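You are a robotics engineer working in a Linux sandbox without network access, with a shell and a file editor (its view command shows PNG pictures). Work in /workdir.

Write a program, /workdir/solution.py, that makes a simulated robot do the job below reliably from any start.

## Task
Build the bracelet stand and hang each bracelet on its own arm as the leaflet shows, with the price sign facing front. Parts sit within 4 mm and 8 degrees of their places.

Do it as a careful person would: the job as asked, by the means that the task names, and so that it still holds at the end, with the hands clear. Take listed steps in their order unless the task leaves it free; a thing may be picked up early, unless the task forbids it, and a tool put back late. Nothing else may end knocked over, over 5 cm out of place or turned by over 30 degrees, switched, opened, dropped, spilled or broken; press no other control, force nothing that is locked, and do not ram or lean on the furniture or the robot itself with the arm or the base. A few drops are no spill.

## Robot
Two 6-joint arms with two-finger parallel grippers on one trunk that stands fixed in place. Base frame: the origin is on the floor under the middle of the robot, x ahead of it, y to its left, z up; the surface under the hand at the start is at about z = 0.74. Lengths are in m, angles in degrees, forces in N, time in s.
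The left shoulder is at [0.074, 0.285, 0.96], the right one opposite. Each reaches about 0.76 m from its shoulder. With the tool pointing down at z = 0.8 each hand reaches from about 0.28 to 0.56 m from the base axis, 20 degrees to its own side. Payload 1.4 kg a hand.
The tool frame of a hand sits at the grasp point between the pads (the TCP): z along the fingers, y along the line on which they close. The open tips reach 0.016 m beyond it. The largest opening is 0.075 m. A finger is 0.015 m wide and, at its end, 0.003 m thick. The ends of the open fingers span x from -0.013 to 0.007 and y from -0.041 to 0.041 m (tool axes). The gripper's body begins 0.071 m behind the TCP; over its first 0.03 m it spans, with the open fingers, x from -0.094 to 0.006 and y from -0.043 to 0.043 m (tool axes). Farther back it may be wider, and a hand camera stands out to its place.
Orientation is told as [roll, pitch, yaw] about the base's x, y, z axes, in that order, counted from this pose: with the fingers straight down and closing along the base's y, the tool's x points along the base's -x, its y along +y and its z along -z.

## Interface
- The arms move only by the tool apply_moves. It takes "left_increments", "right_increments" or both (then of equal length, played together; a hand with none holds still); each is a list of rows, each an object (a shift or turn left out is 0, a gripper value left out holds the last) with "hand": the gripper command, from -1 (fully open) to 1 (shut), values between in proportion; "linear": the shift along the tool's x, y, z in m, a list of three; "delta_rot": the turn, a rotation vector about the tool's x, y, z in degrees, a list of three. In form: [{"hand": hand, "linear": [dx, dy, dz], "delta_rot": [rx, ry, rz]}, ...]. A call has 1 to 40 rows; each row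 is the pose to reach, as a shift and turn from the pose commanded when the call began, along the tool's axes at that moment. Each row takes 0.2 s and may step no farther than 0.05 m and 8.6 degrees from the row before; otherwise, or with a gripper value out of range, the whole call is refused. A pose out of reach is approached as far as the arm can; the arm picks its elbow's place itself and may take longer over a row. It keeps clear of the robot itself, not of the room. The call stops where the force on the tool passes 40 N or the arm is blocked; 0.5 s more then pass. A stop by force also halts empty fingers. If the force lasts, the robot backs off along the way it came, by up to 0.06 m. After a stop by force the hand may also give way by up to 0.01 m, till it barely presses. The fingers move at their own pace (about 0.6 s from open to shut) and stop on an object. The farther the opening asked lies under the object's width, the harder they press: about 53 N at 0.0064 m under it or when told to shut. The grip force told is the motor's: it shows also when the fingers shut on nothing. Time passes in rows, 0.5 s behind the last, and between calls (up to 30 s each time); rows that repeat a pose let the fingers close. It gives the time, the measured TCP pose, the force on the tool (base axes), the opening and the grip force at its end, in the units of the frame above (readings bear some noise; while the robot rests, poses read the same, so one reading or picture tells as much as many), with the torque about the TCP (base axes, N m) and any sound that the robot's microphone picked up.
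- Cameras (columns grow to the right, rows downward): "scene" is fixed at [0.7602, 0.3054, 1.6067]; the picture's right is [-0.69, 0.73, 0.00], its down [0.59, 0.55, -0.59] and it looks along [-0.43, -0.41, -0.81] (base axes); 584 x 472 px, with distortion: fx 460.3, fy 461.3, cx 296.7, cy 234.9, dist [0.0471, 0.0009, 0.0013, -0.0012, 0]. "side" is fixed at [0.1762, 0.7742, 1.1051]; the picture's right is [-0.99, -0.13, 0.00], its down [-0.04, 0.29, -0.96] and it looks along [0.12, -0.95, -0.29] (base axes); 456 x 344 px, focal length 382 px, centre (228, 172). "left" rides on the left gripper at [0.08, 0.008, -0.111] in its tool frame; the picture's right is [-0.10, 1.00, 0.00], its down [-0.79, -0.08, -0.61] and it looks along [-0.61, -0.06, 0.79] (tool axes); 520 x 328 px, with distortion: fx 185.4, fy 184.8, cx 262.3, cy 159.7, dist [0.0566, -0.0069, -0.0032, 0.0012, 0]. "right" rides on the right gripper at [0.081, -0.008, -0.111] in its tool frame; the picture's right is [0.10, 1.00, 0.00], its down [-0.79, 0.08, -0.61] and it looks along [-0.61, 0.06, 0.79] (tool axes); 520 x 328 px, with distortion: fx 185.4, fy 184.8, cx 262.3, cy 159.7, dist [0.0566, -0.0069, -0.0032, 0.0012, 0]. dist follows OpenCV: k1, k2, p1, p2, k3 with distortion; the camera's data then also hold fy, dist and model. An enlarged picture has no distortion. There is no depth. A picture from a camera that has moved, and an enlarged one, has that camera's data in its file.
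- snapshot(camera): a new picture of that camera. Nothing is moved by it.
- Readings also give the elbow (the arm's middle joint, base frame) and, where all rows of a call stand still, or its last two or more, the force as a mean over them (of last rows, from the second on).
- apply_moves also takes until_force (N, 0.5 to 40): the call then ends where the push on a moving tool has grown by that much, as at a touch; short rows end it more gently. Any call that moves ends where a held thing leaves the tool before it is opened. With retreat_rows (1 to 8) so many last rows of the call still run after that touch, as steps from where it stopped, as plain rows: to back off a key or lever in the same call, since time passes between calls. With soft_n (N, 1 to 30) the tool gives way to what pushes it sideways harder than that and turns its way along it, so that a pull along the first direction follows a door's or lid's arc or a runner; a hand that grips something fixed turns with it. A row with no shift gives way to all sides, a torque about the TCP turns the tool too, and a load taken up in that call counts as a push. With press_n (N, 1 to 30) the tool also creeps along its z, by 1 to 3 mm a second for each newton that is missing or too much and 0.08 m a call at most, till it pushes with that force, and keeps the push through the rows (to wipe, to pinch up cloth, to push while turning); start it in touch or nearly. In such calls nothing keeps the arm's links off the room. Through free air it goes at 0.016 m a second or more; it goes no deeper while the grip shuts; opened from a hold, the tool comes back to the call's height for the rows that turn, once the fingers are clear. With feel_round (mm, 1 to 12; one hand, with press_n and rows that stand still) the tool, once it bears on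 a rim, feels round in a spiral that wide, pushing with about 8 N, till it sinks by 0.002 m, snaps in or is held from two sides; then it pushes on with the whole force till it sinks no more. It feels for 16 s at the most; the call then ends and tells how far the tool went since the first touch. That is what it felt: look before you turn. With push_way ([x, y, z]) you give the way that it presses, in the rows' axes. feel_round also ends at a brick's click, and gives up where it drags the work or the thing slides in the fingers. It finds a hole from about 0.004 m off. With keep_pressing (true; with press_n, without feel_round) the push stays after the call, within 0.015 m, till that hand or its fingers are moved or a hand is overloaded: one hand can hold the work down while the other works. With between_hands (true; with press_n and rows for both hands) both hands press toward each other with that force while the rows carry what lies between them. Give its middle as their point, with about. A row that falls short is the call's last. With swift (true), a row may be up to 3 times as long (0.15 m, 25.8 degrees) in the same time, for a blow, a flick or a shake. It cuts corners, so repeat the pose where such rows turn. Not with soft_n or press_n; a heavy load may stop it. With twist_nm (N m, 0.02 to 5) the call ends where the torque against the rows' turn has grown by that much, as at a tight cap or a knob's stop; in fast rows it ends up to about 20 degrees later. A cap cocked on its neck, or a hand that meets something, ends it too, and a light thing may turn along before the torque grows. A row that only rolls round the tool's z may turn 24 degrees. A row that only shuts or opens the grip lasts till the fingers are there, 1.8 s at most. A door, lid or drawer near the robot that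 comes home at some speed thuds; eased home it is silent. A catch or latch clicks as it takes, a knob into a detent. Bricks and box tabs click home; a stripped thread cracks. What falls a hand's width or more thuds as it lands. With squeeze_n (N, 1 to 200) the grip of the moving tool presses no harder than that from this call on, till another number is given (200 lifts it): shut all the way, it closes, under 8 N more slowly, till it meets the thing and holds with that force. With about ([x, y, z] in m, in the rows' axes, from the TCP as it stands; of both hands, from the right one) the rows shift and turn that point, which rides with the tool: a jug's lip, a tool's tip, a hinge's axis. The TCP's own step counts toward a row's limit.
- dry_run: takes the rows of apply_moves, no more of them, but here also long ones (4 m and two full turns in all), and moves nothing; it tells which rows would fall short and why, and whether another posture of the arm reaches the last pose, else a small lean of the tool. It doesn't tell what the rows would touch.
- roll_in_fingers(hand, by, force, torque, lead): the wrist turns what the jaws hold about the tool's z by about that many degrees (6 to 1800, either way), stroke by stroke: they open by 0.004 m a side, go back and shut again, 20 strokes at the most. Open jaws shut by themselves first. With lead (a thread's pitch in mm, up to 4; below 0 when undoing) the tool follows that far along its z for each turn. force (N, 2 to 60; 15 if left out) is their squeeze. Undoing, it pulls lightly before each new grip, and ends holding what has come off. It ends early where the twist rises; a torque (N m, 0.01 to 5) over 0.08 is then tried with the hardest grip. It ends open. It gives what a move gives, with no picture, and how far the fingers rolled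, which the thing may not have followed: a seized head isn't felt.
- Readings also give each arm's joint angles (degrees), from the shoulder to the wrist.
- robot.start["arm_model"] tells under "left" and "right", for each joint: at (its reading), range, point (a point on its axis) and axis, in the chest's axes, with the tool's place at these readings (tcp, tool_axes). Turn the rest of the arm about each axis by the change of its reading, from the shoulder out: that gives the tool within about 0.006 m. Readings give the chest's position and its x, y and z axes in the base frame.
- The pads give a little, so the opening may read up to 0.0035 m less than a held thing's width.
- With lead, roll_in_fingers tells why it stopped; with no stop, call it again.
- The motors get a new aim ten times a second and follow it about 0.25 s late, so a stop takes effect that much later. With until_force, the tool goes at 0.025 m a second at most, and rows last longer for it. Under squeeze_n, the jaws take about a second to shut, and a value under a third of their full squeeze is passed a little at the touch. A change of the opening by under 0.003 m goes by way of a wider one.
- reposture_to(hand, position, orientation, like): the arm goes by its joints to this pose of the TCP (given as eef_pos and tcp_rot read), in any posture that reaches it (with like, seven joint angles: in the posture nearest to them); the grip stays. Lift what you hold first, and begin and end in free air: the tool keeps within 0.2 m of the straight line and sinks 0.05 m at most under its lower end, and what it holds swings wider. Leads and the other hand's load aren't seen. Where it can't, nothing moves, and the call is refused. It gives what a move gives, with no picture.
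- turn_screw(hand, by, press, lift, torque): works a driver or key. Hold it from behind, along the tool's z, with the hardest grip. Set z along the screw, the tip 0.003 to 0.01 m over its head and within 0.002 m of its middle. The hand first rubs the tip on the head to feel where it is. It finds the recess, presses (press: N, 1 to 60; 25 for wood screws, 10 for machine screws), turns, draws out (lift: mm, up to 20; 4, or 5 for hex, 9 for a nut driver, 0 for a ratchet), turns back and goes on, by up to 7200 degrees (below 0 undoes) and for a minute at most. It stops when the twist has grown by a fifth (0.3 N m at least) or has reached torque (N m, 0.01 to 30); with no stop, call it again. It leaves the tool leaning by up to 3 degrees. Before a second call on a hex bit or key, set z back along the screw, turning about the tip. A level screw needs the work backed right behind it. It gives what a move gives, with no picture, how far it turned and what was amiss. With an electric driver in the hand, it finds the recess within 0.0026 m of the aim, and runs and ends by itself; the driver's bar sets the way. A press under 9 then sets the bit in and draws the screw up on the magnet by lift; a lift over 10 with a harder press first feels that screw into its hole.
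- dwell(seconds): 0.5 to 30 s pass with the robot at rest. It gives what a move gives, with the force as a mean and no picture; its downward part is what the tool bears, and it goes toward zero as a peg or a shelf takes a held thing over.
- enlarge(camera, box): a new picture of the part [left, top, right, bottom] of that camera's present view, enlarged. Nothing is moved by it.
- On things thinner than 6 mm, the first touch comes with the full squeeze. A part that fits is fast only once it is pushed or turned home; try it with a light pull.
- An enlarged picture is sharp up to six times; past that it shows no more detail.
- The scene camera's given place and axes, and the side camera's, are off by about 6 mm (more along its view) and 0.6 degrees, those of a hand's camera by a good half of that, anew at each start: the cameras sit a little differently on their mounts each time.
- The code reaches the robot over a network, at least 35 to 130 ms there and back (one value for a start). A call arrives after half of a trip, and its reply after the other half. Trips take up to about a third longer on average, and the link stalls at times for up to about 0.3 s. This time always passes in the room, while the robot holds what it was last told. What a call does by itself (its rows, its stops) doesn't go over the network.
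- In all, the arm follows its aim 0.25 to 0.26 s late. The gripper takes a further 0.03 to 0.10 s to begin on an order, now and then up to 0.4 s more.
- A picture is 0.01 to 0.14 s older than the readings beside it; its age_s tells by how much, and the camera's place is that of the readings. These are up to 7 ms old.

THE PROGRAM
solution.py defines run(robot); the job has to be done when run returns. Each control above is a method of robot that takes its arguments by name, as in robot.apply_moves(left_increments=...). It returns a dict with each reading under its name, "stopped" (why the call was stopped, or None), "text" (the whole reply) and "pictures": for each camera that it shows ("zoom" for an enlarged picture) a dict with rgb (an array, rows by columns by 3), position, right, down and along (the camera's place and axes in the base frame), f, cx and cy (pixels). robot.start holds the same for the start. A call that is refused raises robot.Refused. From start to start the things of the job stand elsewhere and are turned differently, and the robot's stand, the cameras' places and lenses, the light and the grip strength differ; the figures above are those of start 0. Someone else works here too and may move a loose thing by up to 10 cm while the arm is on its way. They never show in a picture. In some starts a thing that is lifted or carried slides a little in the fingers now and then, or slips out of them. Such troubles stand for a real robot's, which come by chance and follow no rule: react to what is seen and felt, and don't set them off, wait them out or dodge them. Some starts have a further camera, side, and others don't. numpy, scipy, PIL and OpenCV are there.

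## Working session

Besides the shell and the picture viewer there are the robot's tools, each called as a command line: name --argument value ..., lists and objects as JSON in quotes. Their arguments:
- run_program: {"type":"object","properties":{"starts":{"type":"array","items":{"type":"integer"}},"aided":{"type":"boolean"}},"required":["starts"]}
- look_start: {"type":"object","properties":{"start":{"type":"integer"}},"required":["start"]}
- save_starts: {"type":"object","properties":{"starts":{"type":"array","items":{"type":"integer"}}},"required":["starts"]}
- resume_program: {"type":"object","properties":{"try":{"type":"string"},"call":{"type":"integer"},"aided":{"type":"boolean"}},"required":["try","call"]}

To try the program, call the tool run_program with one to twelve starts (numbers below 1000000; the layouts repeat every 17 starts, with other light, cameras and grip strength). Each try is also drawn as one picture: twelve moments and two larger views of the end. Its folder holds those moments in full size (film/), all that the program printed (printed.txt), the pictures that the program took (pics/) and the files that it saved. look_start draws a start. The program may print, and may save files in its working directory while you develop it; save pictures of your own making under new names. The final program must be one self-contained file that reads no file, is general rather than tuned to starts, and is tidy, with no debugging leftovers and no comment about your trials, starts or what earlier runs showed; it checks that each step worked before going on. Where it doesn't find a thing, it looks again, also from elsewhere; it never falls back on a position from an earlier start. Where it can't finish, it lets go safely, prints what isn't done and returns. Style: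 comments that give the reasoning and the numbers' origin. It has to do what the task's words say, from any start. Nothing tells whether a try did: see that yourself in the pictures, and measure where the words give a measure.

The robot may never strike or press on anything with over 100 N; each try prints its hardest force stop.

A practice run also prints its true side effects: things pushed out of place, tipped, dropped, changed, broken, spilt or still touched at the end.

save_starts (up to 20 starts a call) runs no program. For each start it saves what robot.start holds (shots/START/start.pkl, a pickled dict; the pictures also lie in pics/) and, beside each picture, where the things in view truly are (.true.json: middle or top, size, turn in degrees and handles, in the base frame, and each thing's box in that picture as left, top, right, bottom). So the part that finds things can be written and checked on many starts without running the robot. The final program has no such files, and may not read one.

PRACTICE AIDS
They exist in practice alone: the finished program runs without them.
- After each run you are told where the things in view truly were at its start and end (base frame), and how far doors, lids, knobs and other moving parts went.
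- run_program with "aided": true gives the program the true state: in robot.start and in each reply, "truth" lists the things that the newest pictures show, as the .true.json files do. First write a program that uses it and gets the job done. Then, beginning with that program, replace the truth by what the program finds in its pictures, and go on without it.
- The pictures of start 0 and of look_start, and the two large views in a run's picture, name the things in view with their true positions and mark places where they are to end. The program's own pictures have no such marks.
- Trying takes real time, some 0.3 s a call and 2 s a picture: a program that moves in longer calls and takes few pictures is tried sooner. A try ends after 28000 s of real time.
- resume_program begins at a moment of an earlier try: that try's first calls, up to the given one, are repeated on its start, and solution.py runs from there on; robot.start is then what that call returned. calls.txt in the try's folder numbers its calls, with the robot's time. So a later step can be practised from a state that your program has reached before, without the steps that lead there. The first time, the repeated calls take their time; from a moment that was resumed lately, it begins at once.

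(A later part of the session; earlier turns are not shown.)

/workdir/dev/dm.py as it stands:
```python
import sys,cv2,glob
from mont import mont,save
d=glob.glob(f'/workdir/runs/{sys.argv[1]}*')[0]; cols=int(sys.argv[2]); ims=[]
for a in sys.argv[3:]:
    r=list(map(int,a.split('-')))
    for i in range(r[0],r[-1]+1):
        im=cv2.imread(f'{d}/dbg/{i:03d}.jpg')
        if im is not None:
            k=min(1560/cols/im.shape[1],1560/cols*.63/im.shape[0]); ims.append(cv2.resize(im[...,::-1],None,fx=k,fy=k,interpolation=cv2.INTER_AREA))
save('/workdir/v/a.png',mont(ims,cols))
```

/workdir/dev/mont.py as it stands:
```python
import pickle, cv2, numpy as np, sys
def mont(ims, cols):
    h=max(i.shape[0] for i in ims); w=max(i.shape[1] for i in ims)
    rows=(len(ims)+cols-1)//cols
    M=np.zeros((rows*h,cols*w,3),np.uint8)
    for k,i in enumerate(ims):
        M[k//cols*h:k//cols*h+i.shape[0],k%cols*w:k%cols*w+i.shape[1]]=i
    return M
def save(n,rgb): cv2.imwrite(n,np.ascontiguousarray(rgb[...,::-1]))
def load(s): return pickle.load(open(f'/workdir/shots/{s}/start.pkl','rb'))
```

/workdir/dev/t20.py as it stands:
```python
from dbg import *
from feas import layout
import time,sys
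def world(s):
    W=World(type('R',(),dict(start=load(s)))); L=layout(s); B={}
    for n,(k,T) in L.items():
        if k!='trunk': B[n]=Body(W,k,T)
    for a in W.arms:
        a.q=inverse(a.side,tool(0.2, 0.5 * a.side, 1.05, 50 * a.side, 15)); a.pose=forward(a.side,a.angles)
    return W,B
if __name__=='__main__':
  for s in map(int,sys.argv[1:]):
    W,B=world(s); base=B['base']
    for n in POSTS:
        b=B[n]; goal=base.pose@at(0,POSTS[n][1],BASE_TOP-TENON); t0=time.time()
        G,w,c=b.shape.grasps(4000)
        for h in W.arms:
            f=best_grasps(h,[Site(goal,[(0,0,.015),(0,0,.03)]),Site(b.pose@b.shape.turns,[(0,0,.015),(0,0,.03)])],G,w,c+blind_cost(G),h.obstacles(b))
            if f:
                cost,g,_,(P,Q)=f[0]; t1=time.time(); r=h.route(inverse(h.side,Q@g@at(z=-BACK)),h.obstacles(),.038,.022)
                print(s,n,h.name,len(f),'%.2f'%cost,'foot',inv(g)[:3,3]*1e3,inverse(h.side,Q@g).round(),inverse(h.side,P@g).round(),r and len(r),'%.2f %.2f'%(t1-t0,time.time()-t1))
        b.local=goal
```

```bash
cd /workdir; cat runs/021_start4/log.txt | cut -c1-210
```

```text
{'leaflet': 0.71, 'pink': 0.74, 'green': 0.77}
checkpoint 36 t 90.1
pick c36 t90 cpu9 right cost 0.0 at [ 71.7   0.  126.4] tall post
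  p1 c38 right f191 tall post True 0.98/0.87/97 moved 2.7/0.2 +1/1
  p2 c40 right f280 tall post True 0.99/0.94/167 moved 2.4/0.4 
  slide c41 miss [-0.4 -0.9  0.2] 0.1 deg Fz -0 w 37.8 
  p3 c42 right f260 tall post True 0.96/0.71/162 moved 0.5/0.2 
  slide c43 miss [-0.6 -0.5 -1.4] 0.2 deg Fz 0 w 37.8 
  slide c45 miss [ 2.2 -0.5  2.1] 0.3 deg Fz -1 w 23.3 kg 0.77
  p4 c46 right f208 tall post True 1.00/1.00/114 moved 0.9/0.3 
plug c46 t119 cpu10 right cost 0.0 at [ 70.5   0.7 125.7] tall post
  p5 c49 right f208 tall post True 0.99/0.94/115 moved 0.3/0.1 
  p6 c50 right f191 base True 1.00/1.00/243 moved 5.1/0.6; tall post True 0.99/0.94/104 moved 0.0/0.1 
  p7 c52 right f938 tall post True 1.00/1.00/197 moved 0.1/0.7; base True 0.99/0.98/170 moved 2.0/0.7 
  p8 c53 scene f2802 tall post True 0.99/0.97/219 moved 6.5/0.3; base True 0.95/0.92/297 moved 4.0/0.3 
  p9 c54 side f2803 tall post True 0.98/0.96/140 moved 5.0/0.4; base True 0.81/0.42/181 moved 5.6/0.4 
  slide c55 miss [ 2.6 -1.9  6.3] 0.7 deg Fz 5 w 23.3 kg 0.68
  slide c56 miss [ 1.6  1.4 -0.5] 0.2 deg Fz -1 w 23.3 kg 0.70
  p10 c57 right f646 tall post True 0.99/0.98/199 moved 6.6/1.8; base True 0.99/0.82/141 moved 1.7/0.3 
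  p11 c58 right f920 tall post True 0.97/0.90/209 moved 0.6/0.1; base True 0.99/0.91/157 moved 0.9/0.1 
  p12 c59 scene f2802 tall post True 1.00/0.97/218 moved 4.8/0.3; base True 0.96/0.92/300 moved 0.8/0.1 
  p13 c60 side f2803 tall post True 0.98/0.95/142 moved 0.4/0.2; base True 0.85/0.58/178 moved 0.2/0.1 
  slide c61 miss [ 4.1 -2.6  6. ] 1.0 deg Fz 3 w 23.3 kg 0.70
  slide c62 miss [ 0.6 -1.4 -0.8] 0.2 deg Fz 0 w 23.3 kg 0.69
  p14 c63 right f659 tall post True 1.00/1.00/213 moved 9.3/2.6; base True 0.98/0.81/153 moved 0.4/0.1 
  p15 c64 right f985 tall post True 0.98/0.94/244 moved 0.4/0.1; base True 0.98/0.82/151 moved 0.9/0.0 
  p16 c65 scene f2802 tall post True 1.00/0.98/215 moved 4.4/0.6; base True 0.94/0.91/305 moved 0.4/0.1 
  p17 c66 side f2803 tall post True 0.99/0.96/143 moved 1.5/0.2; base True 0.84/0.52/178 moved 0.4/0.1 
go_and_see c66 t148 cpu12 left tall post base
  p18 c68 left f191  +2/2
  p19 c69 left f648 tall post True 0.97/0.86/498 moved 1.3/0.5; base True 0.96/0.87/214 moved 2.0/0.7 
  slide c70 miss [ 0.6 -0.9  7. ] 0.3 deg Fz 3 w 23.3 kg 0.69
  slide c71 miss [ 0.5 -0.1 -0.1] 0.0 deg Fz -2 w 23.3 kg 0.69
  p20 c72 right f696 tall post True 1.00/1.00/216 moved 2.0/0.7; base True 0.97/0.92/169 moved 4.0/0.6 
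  p21 c73 right f1049 tall post True 0.99/0.98/232 moved 1.0/0.2; base True 0.97/0.95/175 moved 0.8/0.2 
  p22 c74 side f2835 tall post True 0.99/0.97/143 moved 1.2/0.1; base True 0.83/0.50/179 moved 1.3/0.2 
  p23 c75 left f648 tall post True 0.97/0.83/498 moved 2.3/0.4; base True 0.97/0.89/239 moved 1.6/0.2 
  slide c76 miss [0.2 0.5 6.8] 0.3 deg Fz 5 w 23.3 kg 0.69
  slide c77 miss [ 0.1  0.5 -0.6] 0.1 deg Fz -0 w 23.3 kg 0.68
  p24 c78 right f696 tall post True 1.00/1.00/218 moved 0.3/0.0; base True 0.97/0.78/148 moved 0.7/0.1 
  p25 c79 right f1084 tall post True 0.98/0.97/239 moved 0.6/0.1; base True 1.00/1.00/125 moved 2.6/0.1 
  p26 c80 side f2803 tall post True 1.00/1.00/142 moved 1.8/0.3; base True 0.82/0.46/179 moved 2.2/0.2 
  p27 c81 left f652 tall post True 0.98/0.89/460 moved 1.0/0.3; base True 0.95/0.85/245 moved 1.2/0.4 
  slide c82 miss [0.5 0.9 7.3] 0.3 deg Fz 3 w 23.3 kg 0.68
  slide c83 miss [-0.6 -0.   1.2] 0.2 deg Fz -1 w 23.3 kg 0.72
  p28 c84 right f702 tall post True 1.00/1.00/218 moved 0.1/0.0; base True 0.93/0.65/140 moved 0.4/0.1 
  p29 c85 right f1084 tall post True 0.99/0.97/238 moved 0.2/0.1; base True 0.97/0.83/141 moved 2.5/0.4 
  p30 c86 side f2803 tall post True 0.99/0.98/140 moved 2.8/0.3; base True 0.84/0.51/179 moved 3.1/0.5 
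  p31 c87 left f652 tall post True 0.97/0.86/486 moved 0.6/0.2; base True 0.96/0.87/241 moved 0.7/0.3 
  slide c88 miss [1.1 0.1 7.2] 0.3 deg Fz 5 w 23.3 kg 0.72
  slide c89 miss [ 0.9 -1.2 -0. ] 0.2 deg Fz -1 w 23.3 kg 0.70
  p32 c90 right f702 tall post True 1.00/1.00/217 moved 0.1/0.0; base True 0.99/0.96/148 moved 0.4/0.1 
  p33 c91 right f1096 tall post True 0.99/0.98/239 moved 0.2/0.0; base True 0.99/0.97/142 moved 0.3/0.0 
  p34 c92 side f2803 tall post True 1.00/1.00/140 moved 0.5/0.1; base True 0.82/0.48/177 moved 0.5/0.1 
  p35 c93 left f657 tall post True 0.97/0.88/453 moved 0.3/0.1; base True 0.96/0.86/245 moved 0.1/0.1 
  slide c94 miss [0.5 0.6 7.5] 0.7 deg Fz 5 w 23.3 kg 0.70
  slide c95 miss [-0.5 -0.6  0.9] 0.2 deg Fz -2 w 23.3 kg 0.68
  p36 c96 right f696 tall post True 1.00/0.99/219 moved 0.1/0.0; base True 0.97/0.84/149 moved 0.1/0.0 
  p37 c97 right f1084 tall post True 0.98/0.97/237 moved 0.2/0.0; base True 0.99/0.97/143 moved 0.2/0.0 
  p38 c98 side f2803 tall post True 0.99/0.98/141 moved 0.5/0.1; base True 0.83/0.48/178 moved 0.4/0.1 
  p39 c99 left f657 tall post True 0.98/0.89/468 moved 0.2/0.1; base True 0.95/0.85/243 moved 0.1/0.1 
  slide c100 miss [1.  0.5 7.4] 0.5 deg Fz 4 w 23.3 kg 0.68
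  slide c101 miss [-1.3  1.3 -2.3] 0.4 deg Fz -2 w 23.3 kg 0.70
  p40 c102 right f677 tall post True 1.00/0.99/217 moved 0.0/0.0; base True 1.00/1.00/164 moved 0.5/0.1 
  p41 c103 right f1015 tall post True 0.98/0.95/235 moved 0.0/0.0; base True 0.96/0.93/170 moved 0.1/0.1 
  p42 c104 side f2803 tall post True 0.98/0.94/144 moved 0.6/0.0; base True 0.86/0.60/176 moved 0.5/0.0 
  slide c105 miss [-0.7 -0.8  0.1] 0.4 deg Fz -1 w 23.3 kg 0.70
  slide c106 miss [-0.1 -0.3  1.7] 0.2 deg Fz 3 w 23.3 kg 0.70
  slide c108 miss [0.6 0.7 0.9] 0.1 deg Fz 0 w 37.4 
  p43 c109 right f191 tall post True 0.99/0.94/113 moved 2.8/1.1; base True 1.00/1.00/184 moved 0.7/0.1 
  p44 c110 right f762 tall post True 0.99/0.98/152 moved 0.2/0.4; base True 1.00/1.00/123 moved 0.2/0.1 
DONE tall post 74 [ 0.  -0.  -1.8  0.4  1.2  0. ]
checkpoint 110 t 212.2
pick c110 t212 cpu16 right cost 0.0 at [69.3  0.  90.9] medium post
  p45 c114 right f191 medium post True 0.99/0.94/70 moved 2.2/0.2 +3/3
  p46 c116 right f325 medium post True 1.00/1.00/161 moved 3.4/0.5 
  slide c117 miss [-0.5  0.8  0.6] 0.2 deg Fz 1 w 37.4 
  p47 c118 right f305 medium post True 0.98/0.91/161 moved 0.4/0.1 
  slide c119 miss [0.1 0.5 1. ] 0.2 deg Fz -1 w 37.4 
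  slide c121 miss [0.9 0.1 1.1] 0.1 deg Fz 0 w 23.1 kg 0.62
  p48 c122 right f256 medium post True 1.00/1.00/159 moved 1.8/0.9 
plug c122 t244 cpu16 right cost 0.0 at [69.2  0.8 92.7] medium post
  p49 c125 right f256 medium post True 0.99/0.96/161 moved 0.1/0.1 
  p50 c126 right f191 base True 0.99/0.94/180 moved 4.5/0.7; medium post True 0.97/0.83/122 moved 0.1/0.0 +1/1
  p51 c128 right f878 medium post True 0.97/0.92/189 moved 0.3/0.6; base True 0.94/0.87/83 moved 1.1/0.2 
  p52 c129 scene f2827 medium post True 0.95/0.90/200 moved 0.4/0.4; base True 0.94/0.63/229 moved 2.3/0.6 
  p53 c130 side f2803 medium post True 0.91/0.82/130 moved 0.3/0.1; base True 0.83/0.58/163 moved 0.4/0.1 
go_and_see c130 t257 cpu17 left medium post base
  p54 c133 left f191  +3/3
  p55 c134 left f926 medium post True 0.89/0.79/147 moved 1.6/0.5; base True 0.98/0.94/161 moved 1.8/0.3 
  slide c135 miss [0.7 0.4 0.9] 0.3 deg Fz -1 w 23.1 kg 0.55
  slide c136 miss [1.1 0.5 0.2] 0.4 deg Fz 2 w 23.1 kg 0.55
  slide c138 miss [ 0.8 -0.4  0.2] 0.2 deg Fz -0 w 37.2 
  p56 c139 right f191 medium post True 0.98/0.90/89 moved 1.4/0.9; base True 1.00/1.00/222 moved 1.4/0.3 
  p57 c140 right f633 medium post True 0.99/0.97/115 moved 0.2/0.3; base True 1.00/1.00/228 moved 0.3/0.3 
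DONE medium post 30 [ 0.1 -0.  -0.8  0.3  0.4  0.2]
checkpoint 140 t 281.9
pick c140 t282 cpu17 right cost 0.1 at [30.  -0.  55.1] short post
  p58 c144 right f191 short post True 0.99/0.97/93 moved 4.8/1.3 +0/1
  p59 c146 right f429 short post True 0.97/0.94/195 moved 2.3/0.2 
  slide c147 miss [1.8 1.7 0.8] 0.4 deg Fz -1 w 37.2 
  p60 c148 right f393 short post True 0.98/0.95/196 moved 1.0/0.4 
  slide c149 miss [ 1.1  0.2 -0.6] 0.3 deg Fz 1 w 37.2 
  slide c151 miss [ 0.3 -0.   0.4] 0.1 deg Fz -0 w 23.1 kg 0.36
  p61 c152 right f308 short post True 1.00/1.00/139 moved 1.0/0.7 
plug c152 t314 cpu18 right cost 0.0 at [31.5  0.4 53.4] short post
  p62 c155 right f306 short post True 0.99/0.97/137 moved 9.4/6.3 
  p63 c156 right f191 base True 0.99/0.92/132 moved 4.2/0.7; short post True 0.99/0.96/95 moved 0.1/0.2 +1/1
  p64 c158 right f773 short post True 1.00/1.00/143 moved 0.6/0.4; base True 0.97/0.93/62 moved 1.1/0.1 
  p65 c159 scene f2827 short post True 1.00/1.00/111 moved 0.1/0.3; base True 0.89/0.79/294 moved 0.4/0.1 
  p66 c160 side f2835 short post False 0.00/0.00/0 moved 0.2/0.0; base True 0.60/0.31/77 moved 0.2/0.0 
  slide c161 miss [0.4 0.4 4.3] 0.2 deg Fz 2 w 23.1 kg 0.35
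  slide c162 miss [-0.  -0.2 -0.9] 0.1 deg Fz -0 w 23.1 kg 0.35
  p67 c163 right f401 short post True 0.99/0.91/134 moved 0.1/0.2; base True 0.99/0.90/273 moved 1.2/0.7 
  p68 c164 right f767 short post True 1.00/1.00/145 moved 0.2/0.2; base True 0.95/0.92/40 moved 0.3/0.0 
  p69 c165 scene f2827 short post True 0.97/0.83/106 moved 0.4/0.1; base True 0.90/0.80/287 moved 0.3/0.1 
  p70 c166 side f2835 short post False 0.00/0.00/0 moved 0.1/0.0; base True 0.71/0.51/77 moved 0.1/0.0 
  slide c167 miss [ 0.6 -1.3 -0.2] 0.4 deg Fz 0 w 23.1 kg 0.35
  slide c168 miss [-0.4 -0.5 -0.2] 0.1 deg Fz 2 w 23.1 kg 0.35
  slide c170 miss [-0.3  0.6  0.7] 0.3 deg Fz -0 w 37.2 
  p71 c171 right f191 short post True 1.00/1.00/70 moved 0.8/0.4; base True 1.00/1.00/186 moved 0.8/0.1 
  p72 c172 right f588 short post True 0.98/0.92/163 moved 0.3/0.1; base True 1.00/1.00/54 moved 0.2/0.0 
DONE short post 32 [ 0.1  0.1  0.1 -0.   0.3 -0.2]
checkpoint 172 t 352.9
pick c172 t353 cpu21 left cost 3.6 at [-36.6  -0.   34.3] bar
  p73 c175 left f191 bar True 0.95/0.87/85 moved 1.0/0.1 +2/2
  p74 c177 left f374 bar True 0.96/0.85/201 moved 1.7/0.2 
  slide c178 miss [0.4 0.  0.7] 0.1 deg Fz 0 w 45.1 
  p75 c179 left f356 bar True 0.94/0.74/205 moved 0.7/0.1 
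  slide c180 miss [-2.1  0.7 -1. ] 0.2 deg Fz 0 w 45.1 
  slide c182 miss [-1.9  0.5 -2.5] 0.4 deg Fz -0 w 29.7 kg 0.86
  p76 c183 left f289 bar True 0.96/0.84/118 moved 0.8/0.9 
plug c183 t385 cpu21 left cost 0.1 at [-37.9   0.7  34. ] bar
  p77 c185 left f289 bar True 0.99/0.96/118 moved 0.4/0.3 
  p78 c186 left f191 tall post True 0.96/0.91/76 moved 5.2/0.5; bar True 1.00/1.00/79 moved 0.1/0.1 +1/1
  p79 c188 left f870 bar True 1.00/1.00/167 moved 0.4/0.6; tall post None 0.00/0.00/0 moved 0.1/0.0 
  p80 c189 scene f2802 bar True 0.98/0.96/338 moved 2.3/1.0; tall post True 0.95/0.80/187 moved 0.6/0.5 
  p81 c190 side f2835 bar True 0.97/0.95/151 moved 1.9/0.1; tall post True 0.96/0.91/157 moved 6.9/0.7 
go_and_see c190 t394 cpu22 right bar tall post
  p82 c193 right f191  +2/3
  p83 c194 right f839 bar True 0.96/0.90/347 moved 0.9/0.4; tall post True 0.93/0.83/276 moved 2.3/1.2 
  slide c195 miss [ 0.7 -0.9  5.6] 0.8 deg Fz -2 w 29.7 kg 0.80
  slide c196 miss [-0.4  0.4  1.4] 0.3 deg Fz -2 w 29.7 kg 0.76
  p84 c197 left f464 bar True 0.99/0.97/189 moved 0.2/0.3; tall post True 1.00/1.00/53 moved 2.5/0.4 
  p85 c198 left f870 bar True 1.00/1.00/167 moved 0.1/0.1; tall post None 0.00/0.00/0 moved 0.2/0.1 
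  p86 c199 scene f2802 bar True 0.98/0.96/315 moved 0.8/0.1; tall post True 0.96/0.85/195 moved 0.8/0.4 
  p87 c200 side f2835 bar True 0.98/0.96/164 moved 1.2/0.1; tall post True 0.95/0.91/153 moved 1.0/0.1 
  p88 c201 right f839 bar True 0.95/0.90/332 moved 0.6/0.2; tall post True 0.97/0.92/268 moved 1.3/0.3 
  slide c202 miss [-0.7 -0.1  0.9] 0.2 deg Fz -0 w 29.7 kg 0.76
  slide c203 miss [-1.4  1.2 -0.8] 0.4 deg Fz -2 w 29.7 kg 0.76
  slide c205 miss [ 0.  -0.3  2. ] 0.5 deg Fz 0 w 43.8 
  p89 c206 left f191 bar True 0.99/0.96/106 moved 2.3/0.1; tall post True 1.00/1.00/44 moved 0.7/0.0 
  p90 c207 left f664 bar True 0.99/0.97/298 moved 0.5/0.9; tall post None 0.00/0.00/0 moved 0.2/0.0 
DONE bar 35 [-0.  -0.1 -1.5  0.8 -0.2  0.1]
checkpoint 207 t 425.9
pick c207 t426 cpu23 left cost 3.2 at [44.9 -0.  -5.4] bar
  p91 c211 left f191 bar True 0.92/0.79/104 moved 0.7/0.1 +1/1
  p92 c213 left f292 bar True 0.98/0.95/252 moved 2.2/0.2 
  slide c214 miss [-1.6  0.7 -0.4] 0.5 deg Fz -1 w 44.9 
  p93 c215 left f194 bar True 1.00/1.00/185 moved 1.6/0.2 
  slide c216 miss [-0.8  0.1 -0.3] 0.3 deg Fz 0 w 44.9 
  slide c218 miss [-1.2  0.4 -1. ] 0.2 deg Fz -0 w 29.7 kg 0.79
  p94 c219 left f191 bar True 0.99/0.97/183 moved 0.8/1.1 
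plug c219 t456 cpu23 left cost 0.1 at [45.3  0.3 -5.3] bar
  p95 c221 left f191 bar True 0.95/0.84/183 moved 0.3/0.5 
  p96 c222 left f191 medium post None 0.00/0.00/0 moved 4.3/0.5; bar True 0.96/0.86/184 moved 0.0/0.0 +3/3
  p97 c224 left f508 bar True 0.94/0.73/402 moved 0.6/0.5; medium post None 0.00/0.00/0 moved 0.1/0.0 
  p98 c225 scene f2827 bar True 0.99/0.98/366 moved 1.2/0.6; medium post True 0.93/0.76/127 moved 0.8/0.1 
  p99 c226 side f2803 bar True 0.97/0.94/62 moved 0.7/0.1; medium post True 0.62/0.48/112 moved 0.8/0.1 
go_and_see c226 t469 cpu24 right bar medium post
  p100 c228 right f191  +5/5
  p101 c229 right f1120 bar True 0.99/0.95/281 moved 0.3/0.4; medium post True 0.97/0.91/150 moved 0.7/0.7 
  slide c230 miss [ 0.5 -0.6  2. ] 0.4 deg Fz -1 w 29.7 kg 0.76
  slide c231 miss [ 1.2 -5.8 -2.4] 1.5 deg Fz 0 w 29.7 kg 0.76
  slide c233 miss [-0.  -0.5  1.3] 0.3 deg Fz 1 w 43.8 
  p102 c234 left f191 bar True 0.93/0.82/170 moved 1.6/0.4; medium post None 0.00/0.00/0 moved 1.9/0.2 
  p103 c235 left f419 bar True 0.93/0.78/356 moved 0.8/0.4; medium post None 1.00/1.00/12 moved 0.9/0.2 
DONE bar 28 [ 0.2  0.1 -0.5  0.1  0.2  0.1]
checkpoint 235 t 490.0
pick c235 t490 cpu25 left cost 2.8 at [49.7 -0.   8.5] bar
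  p104 c238 left f191 bar True 0.99/0.97/115 moved 1.1/0.3 +1/2
  p105 c240 left f330 bar True 0.97/0.92/260 moved 0.8/0.3 
  slide c241 miss [-1.7  0.1 -2.5] 0.4 deg Fz 0 w 44.9 
  p106 c242 left f304 bar True 0.98/0.93/263 moved 1.6/0.4 
  slide c243 miss [ 1.  -0.6 -0.3] 0.1 deg Fz 0 w 44.9 
  slide c245 miss [-0.8  0.5 -1.1] 0.5 deg Fz -2 w 29.9 kg 0.76
  p107 c246 left f191 bar True 0.99/0.94/145 moved 1.7/1.2 
plug c246 t519 cpu25 left cost 0.1 at [51. -1.  9.] bar
  p108 c249 left f191 bar True 0.97/0.85/144 moved 0.3/0.8 
  p109 c250 left f191 short post None 0.00/0.00/0 moved 3.5/0.6; bar True 0.98/0.92/146 moved 0.1/0.1 +3/3
  p110 c252 left f627 bar True 0.94/0.76/377 moved 0.8/0.4; short post None 0.00/0.00/0 moved 0.0/0.0 
  p111 c253 scene f2797 bar True 0.99/0.98/335 moved 2.6/0.5; short post True 1.00/1.00/50 moved 0.1/0.1 
  p112 c254 side f2835 bar False 0.00/0.00/0 moved 0.0/0.0; short post False 0.00/0.00/0 moved 0.0/0.0 
go_and_see c254 t534 cpu26 right bar short post
  p113 c256 right f191  +5/5
  p114 c257 right f938 bar True 1.00/0.98/359 moved 2.7/0.5; short post True 0.86/0.75/284 moved 2.7/0.6 
  slide c258 miss [-0.2 -0.7  0.3] 0.4 deg Fz -0 w 29.7 kg 0.66
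  slide c259 miss [-0.5 -4.4 -4.4] 1.3 deg Fz 0 w 29.7 kg 0.66
  slide c261 miss [ 0.6 -1.7  0.7] 0.4 deg Fz 0 w 43.8 
  p115 c262 left f191 bar True 0.96/0.88/149 moved 1.2/0.5; short post None 0.00/0.00/0 moved 0.8/0.0 
  p116 c263 left f488 bar True 0.97/0.88/334 moved 0.7/0.9; short post None 0.00/0.00/0 moved 0.2/0.1 
DONE bar 28 [-0.1  0.3 -1.  -0.2 -0.4 -0.3]
checkpoint 263 t 557.7
pick c263 t558 cpu27 right cost 1.8 at [31.3 -0.  45.7] cone
  p117 c268 right f191 cone True 1.00/1.00/57 moved 0.6/0.2 +1/1
  p118 c270 right f452 cone True 0.94/0.91/162 moved 1.4/0.6 
  slide c271 miss [-1.5 -0.3 -1.3] 0.5 deg Fz -1 w 32.1 
  p119 c272 right f429 cone True 0.94/0.84/163 moved 3.2/2.0 
  slide c273 miss [-0.1  0.6 -0.2] 0.3 deg Fz -0 w 32.1 
  slide c275 miss [-1.5 -0.2 -0.6] 0.1 deg Fz -1 w 18.0 kg 0.10
  p120 c276 right f317 cone True 0.97/0.95/118 moved 1.3/1.8 
plug c276 t596 cpu27 right cost 0.3 at [29.9 -0.5 46.7] cone
  p121 c279 right f336 cone True 0.98/0.97/127 moved 0.5/0.5 
  p122 c280 right f191 base True 0.94/0.87/144 moved 2.3/0.3; cone True 0.94/0.88/69 moved 0.1/0.3 +2/2
  p123 c282 right f754 cone True 0.84/0.77/195 moved 0.4/0.5; base True 0.89/0.73/121 moved 1.0/0.5 
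  p124 c283 side f2835 cone None 0.00/0.00/0 moved 0.2/0.0; base True 0.71/0.41/52 moved 0.3/0.0 
go_and_see c283 t612 cpu28 left cone base
  p125 c285 left f191  +4/4
  p126 c286 left f975 cone True 0.84/0.70/184 moved 0.5/0.2; base True 0.83/0.58/173 moved 1.0/0.2 
  slide c287 miss [2.  2.  4.8] 0.7 deg Fz 2 w 18.0 kg 0.11
  slide c288 miss [-0.7 -0.   0.8] 0.2 deg Fz -0 w 18.0 kg 0.11
  p127 c289 right f399 cone True 0.92/0.84/118 moved 0.1/0.0; base True 0.93/0.86/223 moved 1.1/0.3 
  p128 c290 right f732 cone True 0.85/0.79/190 moved 0.2/0.2; base True 0.91/0.84/116 moved 0.3/0.0 
  p129 c291 side f2835 cone True 0.79/0.64/34 moved 12.9/4.0; base True 0.71/0.40/51 moved 0.2/0.0 
  p130 c292 left f975 cone True 0.81/0.68/187 moved 13.6/3.6; base True 0.93/0.87/175 moved 7.3/2.8 
go_and_see c292 t628 cpu31 left cone base
  p131 c294 left f191  +4/4
  p132 c295 left f1136 cone True 0.76/0.64/223 moved 1.8/0.2; base True 0.92/0.66/194 moved 0.7/0.4 
  slide c296 miss [0.1 0.8 1.3] 0.4 deg Fz -1 w 18.0 kg 0.11
  slide c297 miss [ 0.9 -0.5 -1. ] 0.7 deg Fz 0 w 18.0 kg 0.11
  slide c299 miss [0.8 0.3 0.7] 0.3 deg Fz -1 w 32.1 
  p133 c300 right f191 cone True 0.98/0.97/65 moved 4.1/0.3; base True 0.95/0.84/165 moved 4.1/0.3 
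  p134 c301 right f585 cone True 0.88/0.82/163 moved 1.0/0.9; base True 0.94/0.84/190 moved 0.7/0.4 
DONE cone 38 [ 0.   0.3  0.2  0.   0.6 -0.1]
checkpoint 301 t 651.1
pick c301 t651 cpu33 right cost 0.6 at [18.4 -0.  41.4] sign
  p135 c304 right f191 sign True 0.95/0.89/59 moved 3.7/0.3 +1/1
  p136 c306 right f437 sign True 0.91/0.79/116 moved 1.9/0.1 
  slide c307 miss [ 0.2  1.3 -1.4] 0.4 deg Fz -0 w 17.2 
  p137 c308 right f405 sign True 0.94/0.71/119 moved 0.7/0.1 
  slide c309 miss [0.8 0.4 0.9] 0.2 deg Fz 1 w 17.2 
  slide c311 miss [0.7 0.  0.1] 0.1 deg Fz -0 w 2.2 kg 0.10
  p138 c312 right f317 sign True 0.98/0.94/97 moved 0.6/1.4 
plug c312 t681 cpu33 right cost 0.4 at [19.6 -0.3 41.5] sign
  p139 c315 right f319 sign True 0.94/0.73/97 moved 0.8/0.3 
  p140 c316 right f191 base True 0.99/0.80/88 moved 4.8/0.5; sign True 1.00/1.00/56 moved 2.7/2.0 +3/3
  p141 c318 right f412 sign True 0.98/0.94/120 moved 2.0/0.7; base True 0.98/0.94/250 moved 1.2/0.1 
  p142 c319 scene f2832 sign True 0.92/0.83/107 moved 2.6/1.8; base True 0.96/0.92/178 moved 2.5/0.4 
  p143 c320 side f2835 sign True 0.81/0.69/81 moved 18.5/6.4; base False 0.00/0.00/0 moved 0.1/0.0 
go_and_see c320 t696 cpu34 left sign base
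  p144 c322 left f191  +3/5
  p145 c323 left f782 sign True 0.93/0.80/123 moved 24.4/6.5; base True 0.92/0.86/265 moved 6.2/1.0 
  slide c324 miss [-1.2 -0.8  1.5] 0.2 deg Fz 1 w 2.2 kg 0.10
  slide c325 miss [-0.9  1.7  4.5] 0.6 deg Fz 5 w 2.2 kg 0.10
  slide c327 miss [-0.7 -0.1  0.2] 0.2 deg Fz -1 w 16.1 
  p146 c328 right f191 sign True 0.66/0.36/53 moved 2.1/0.8; base True 1.00/1.00/106 moved 2.3/0.5 
  p147 c329 right f578 sign False 0.00/0.00/0 moved 0.3/0.1; base True 1.00/1.00/223 moved 0.4/0.1 
DONE sign 28 [ 0.   0.1 -0.8 -0.7  0.1 -0.2]
checkpoint 329 t 717.1
pick c329 t717 cpu37 left cost 0.4 at [-5.8  0.  43.2] pink
  p148 c332 left f191 pink True 0.93/0.86/45 moved 7.7/1.2 +1/1
  p149 c334 left f403 pink False 0.00/0.00/0 moved 0.0/0.0 
TROUBLE the pink is not in its place
```

```bash
cd /workdir/dev; python dm.py 021_start4 3 7-10 19 23 31 35 40; cp ../v/a.png ../v/b.png; python dm.py 021_start4 3 141-149
```

```text
(no output)
```

View /workdir/v/b.png

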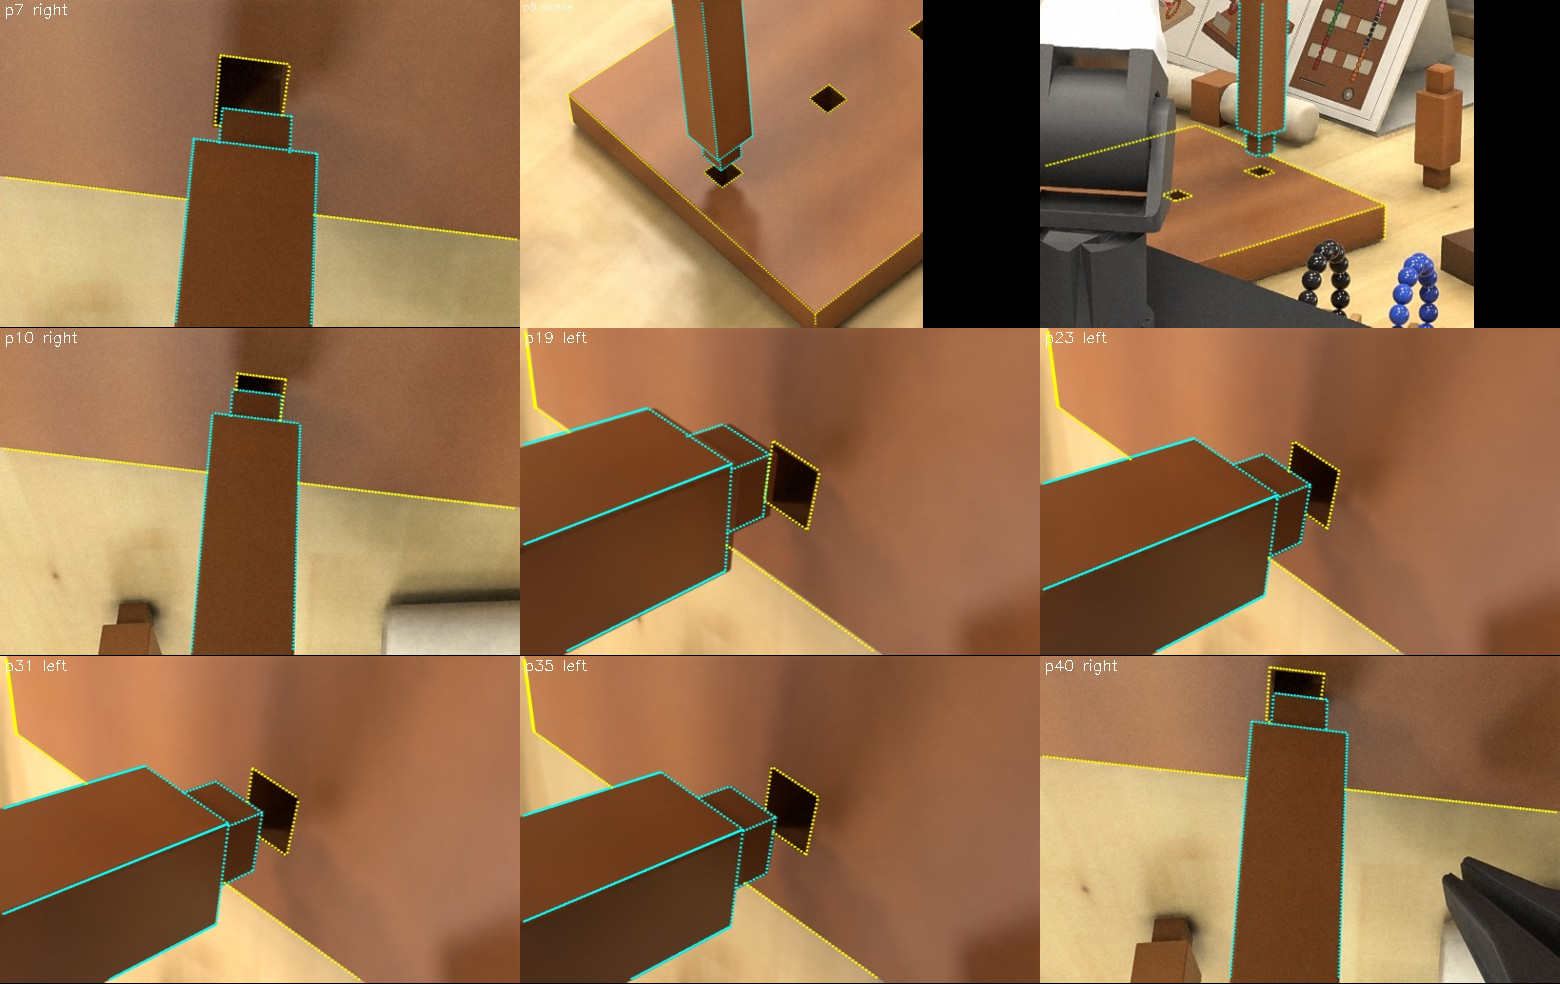

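View /workdir/v/a.png

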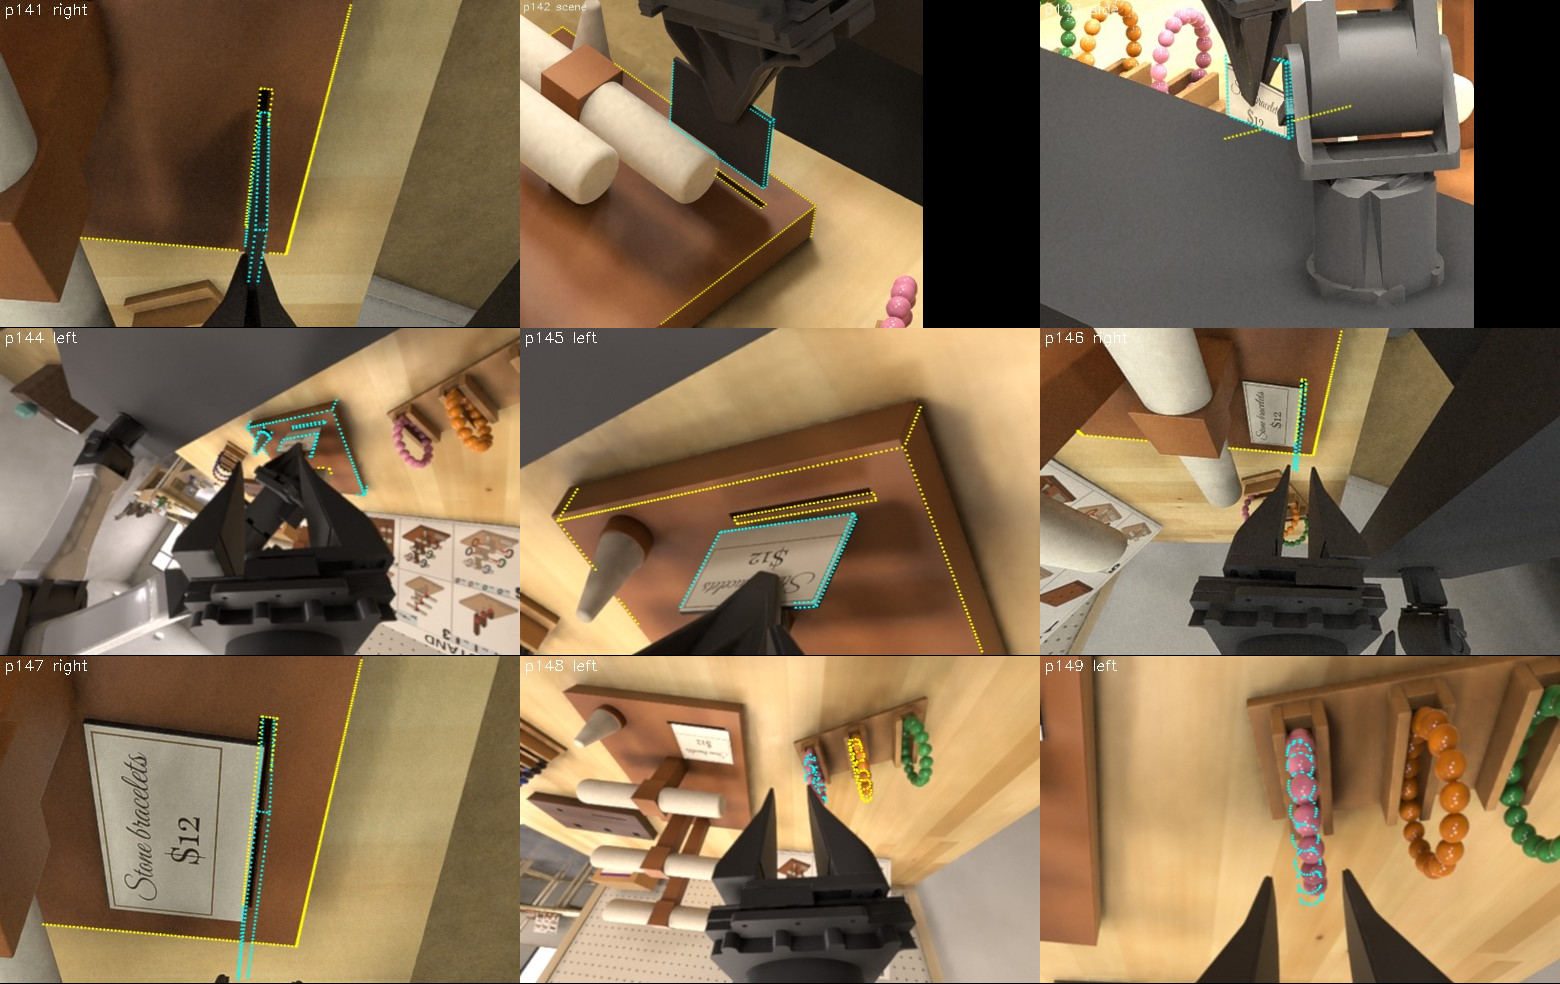

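```bash
cd /workdir; grep -n "slide c\|go_and\|False\|moved [3-9]\.\|moved [1-9][0-9]" runs/021_start9/log.txt | cut -c1-170 | head -70; cat dev/t23.py
```

```text
4:  p1 c38 right f191 tall post True 0.91/0.81/137 moved 4.7/0.9 +2/2
6:  slide c41 miss [-1.6  0.5  1. ] 0.3 deg Fz 0 w 38.0 
8:  slide c43 miss [-0.2 -0.3 -0.2] 0.2 deg Fz 0 w 38.0 
9:  slide c45 miss [ 0.4 -0.1  0.1] 0.2 deg Fz -2 w 23.2 kg 0.97
10:  p4 c46 right f191 tall post True 0.99/0.97/81 moved 3.3/1.4 
13:  p6 c50 right f191 base True 1.00/1.00/177 moved 8.6/1.0; tall post True 0.95/0.86/82 moved 0.1/0.3 +1/1
14:  p7 c52 right f864 tall post True 0.98/0.97/180 moved 3.0/1.2; base True 0.87/0.82/218 moved 2.6/0.4 
17:  slide c55 miss [3.8 3.1 6.4] 1.0 deg Fz -0 w 23.2 kg 0.89
18:  slide c56 miss [ 0.3 -0.1  0.1] 0.1 deg Fz -1 w 23.2 kg 0.89
19:  p10 c57 right f476 tall post True 1.00/1.00/165 moved 0.2/0.1; base True 0.96/0.81/211 moved 6.3/0.2 
21:  p12 c59 scene f2970 tall post True 0.97/0.90/153 moved 2.9/0.4; base True 0.99/0.98/240 moved 8.8/0.3 
23:  slide c61 miss [4.1 2.7 6.9] 1.1 deg Fz 1 w 23.2 kg 0.89
24:  slide c62 miss [ 0.9  0.7 -0.3] 0.2 deg Fz -1 w 23.2 kg 0.87
25:  p14 c63 right f472 tall post True 1.00/1.00/165 moved 0.0/0.0; base True 0.98/0.82/188 moved 4.0/0.7 
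27:  p16 c65 scene f2970 tall post True 0.96/0.87/167 moved 2.2/0.2; base True 0.90/0.75/317 moved 4.5/0.9 
28:  p17 c66 side f2835 tall post True 1.00/1.00/162 moved 2.2/0.2; base True 0.97/0.95/233 moved 9.3/0.3 
29:go_and_see c66 t152 cpu11 left tall post base
32:  slide c70 miss [3.1 4.5 7.1] 1.0 deg Fz 1 w 23.2 kg 0.87
33:  slide c71 miss [0.  1.6 0.8] 0.6 deg Fz -1 w 23.2 kg 0.81
34:  p20 c72 right f474 tall post True 0.99/0.95/166 moved 0.0/0.0; base True 0.97/0.81/205 moved 4.4/0.4 
36:  p22 c74 scene f3000 tall post True 0.95/0.88/160 moved 2.1/0.3; base True 0.99/0.99/240 moved 7.4/0.4 
38:  p24 c76 left f1048 tall post True 0.92/0.81/222 moved 1.6/0.4; base True 0.95/0.85/94 moved 3.2/0.6 
39:go_and_see c76 t166 cpu11 left tall post base
42:  slide c80 miss [4.5 3.  6.5] 1.2 deg Fz 0 w 23.2 kg 0.81
43:  slide c81 miss [1.  0.7 0.6] 0.1 deg Fz -1 w 23.2 kg 0.81
47:  slide c85 miss [1.7 0.5 5.4] 0.6 deg Fz 2 w 23.2 kg 0.81
48:  slide c86 miss [ 0.1 -0.   0.1] 0.2 deg Fz -2 w 23.2 kg 0.82
49:  p30 c87 right f479 tall post True 1.00/1.00/166 moved 0.1/0.0; base True 0.98/0.81/182 moved 3.9/0.2 
51:  p32 c89 scene f3002 tall post True 0.96/0.92/165 moved 1.4/0.1; base True 0.98/0.97/247 moved 6.4/0.0 
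54:  slide c92 miss [1.5 1.  5.4] 0.6 deg Fz 1 w 23.2 kg 0.82
55:  slide c93 miss [-1.1 -1.9 -1.8] 0.2 deg Fz -2 w 23.2 kg 0.81
59:  slide c97 miss [0.9 0.3 4.4] 0.3 deg Fz 2 w 23.2 kg 0.81
60:  slide c98 miss [-1.1  1.1 -0.2] 0.4 deg Fz -1 w 23.2 kg 0.82
63:  slide c101 miss [2.9 1.8 5.4] 0.7 deg Fz 0 w 23.2 kg 0.82
64:  slide c102 miss [-0.2  1.2  0.2] 0.3 deg Fz -1 w 23.2 kg 0.80
66:  slide c104 miss [3.4 2.2 5.3] 0.9 deg Fz 0 w 23.2 kg 0.80
67:  slide c105 miss [-0.7  0.9  0.3] 0.5 deg Fz -1 w 23.2 kg 0.80
71:  slide c109 miss [1.3 0.8 4.8] 0.5 deg Fz 0 w 23.2 kg 0.80
72:  slide c110 miss [-0.8  0.2  0.1] 0.2 deg Fz -0 w 23.2 kg 0.81
from t20 import *
def study(s,shift=0):
    W,B=world(s); base=B['base']; base.local=base.local@at(y=shift); out=[]; t0=time.time()
    def do(n,goal):
        b=B[n]; t=time.time()
        try:
            H=plan(b,goal); d=time.time()-t
            if len(H)>1 or H[0].cost>2 or d>6: out.append(f"{n}:{'>'.join(h.hand.name[0]+'%.1f'%h.cost for h in H)}"+(' %.0fs'%d)*(d>6))
        except Trouble as e: out.append(n+':NONE')
        b.local=goal.parent.pose@goal.seat
    posts=sorted(POSTS,key=lambda n:-(base.pose@at(y=POSTS[n][1]))[0,3])
    for n in posts: do(n,Joint(base,at(0,POSTS[n][1],BASE_TOP-TENON),TENON))
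    bars=dict(zip(posts,sorted([n for n in B if n.startswith('bar')],key=lambda n:-B[n].pose[0,3])))
    for n in posts: do(bars[n],Joint(B[n],at(z=POSTS[n][0]-TENON+BAR_HALF),TENON,at(z=-BAR_HALF)))
    do('cone',Joint(base,at(*CONE_HOLE,BASE_TOP-.012),.012)); do('sign',Joint(base,at(*SIGN_SLOT,BASE_TOP-.01),.01))
    R=list(BRACELETS); R=R[:2]+sorted(R[2:],key=lambda c:posts.index(BRACELETS[c][0]))
    for c in R: do(c,Peg(B[bars[BRACELETS[c][0]]],BRACELETS[c][1]))
    print(s,shift,' '.join(out),'| %.0fs'%(time.time()-t0),flush=True)
if __name__=='__main__':
    for a in sys.argv[1:]:
        s,_,sh=a.partition(':'); study(int(s),float(sh or 0))
```

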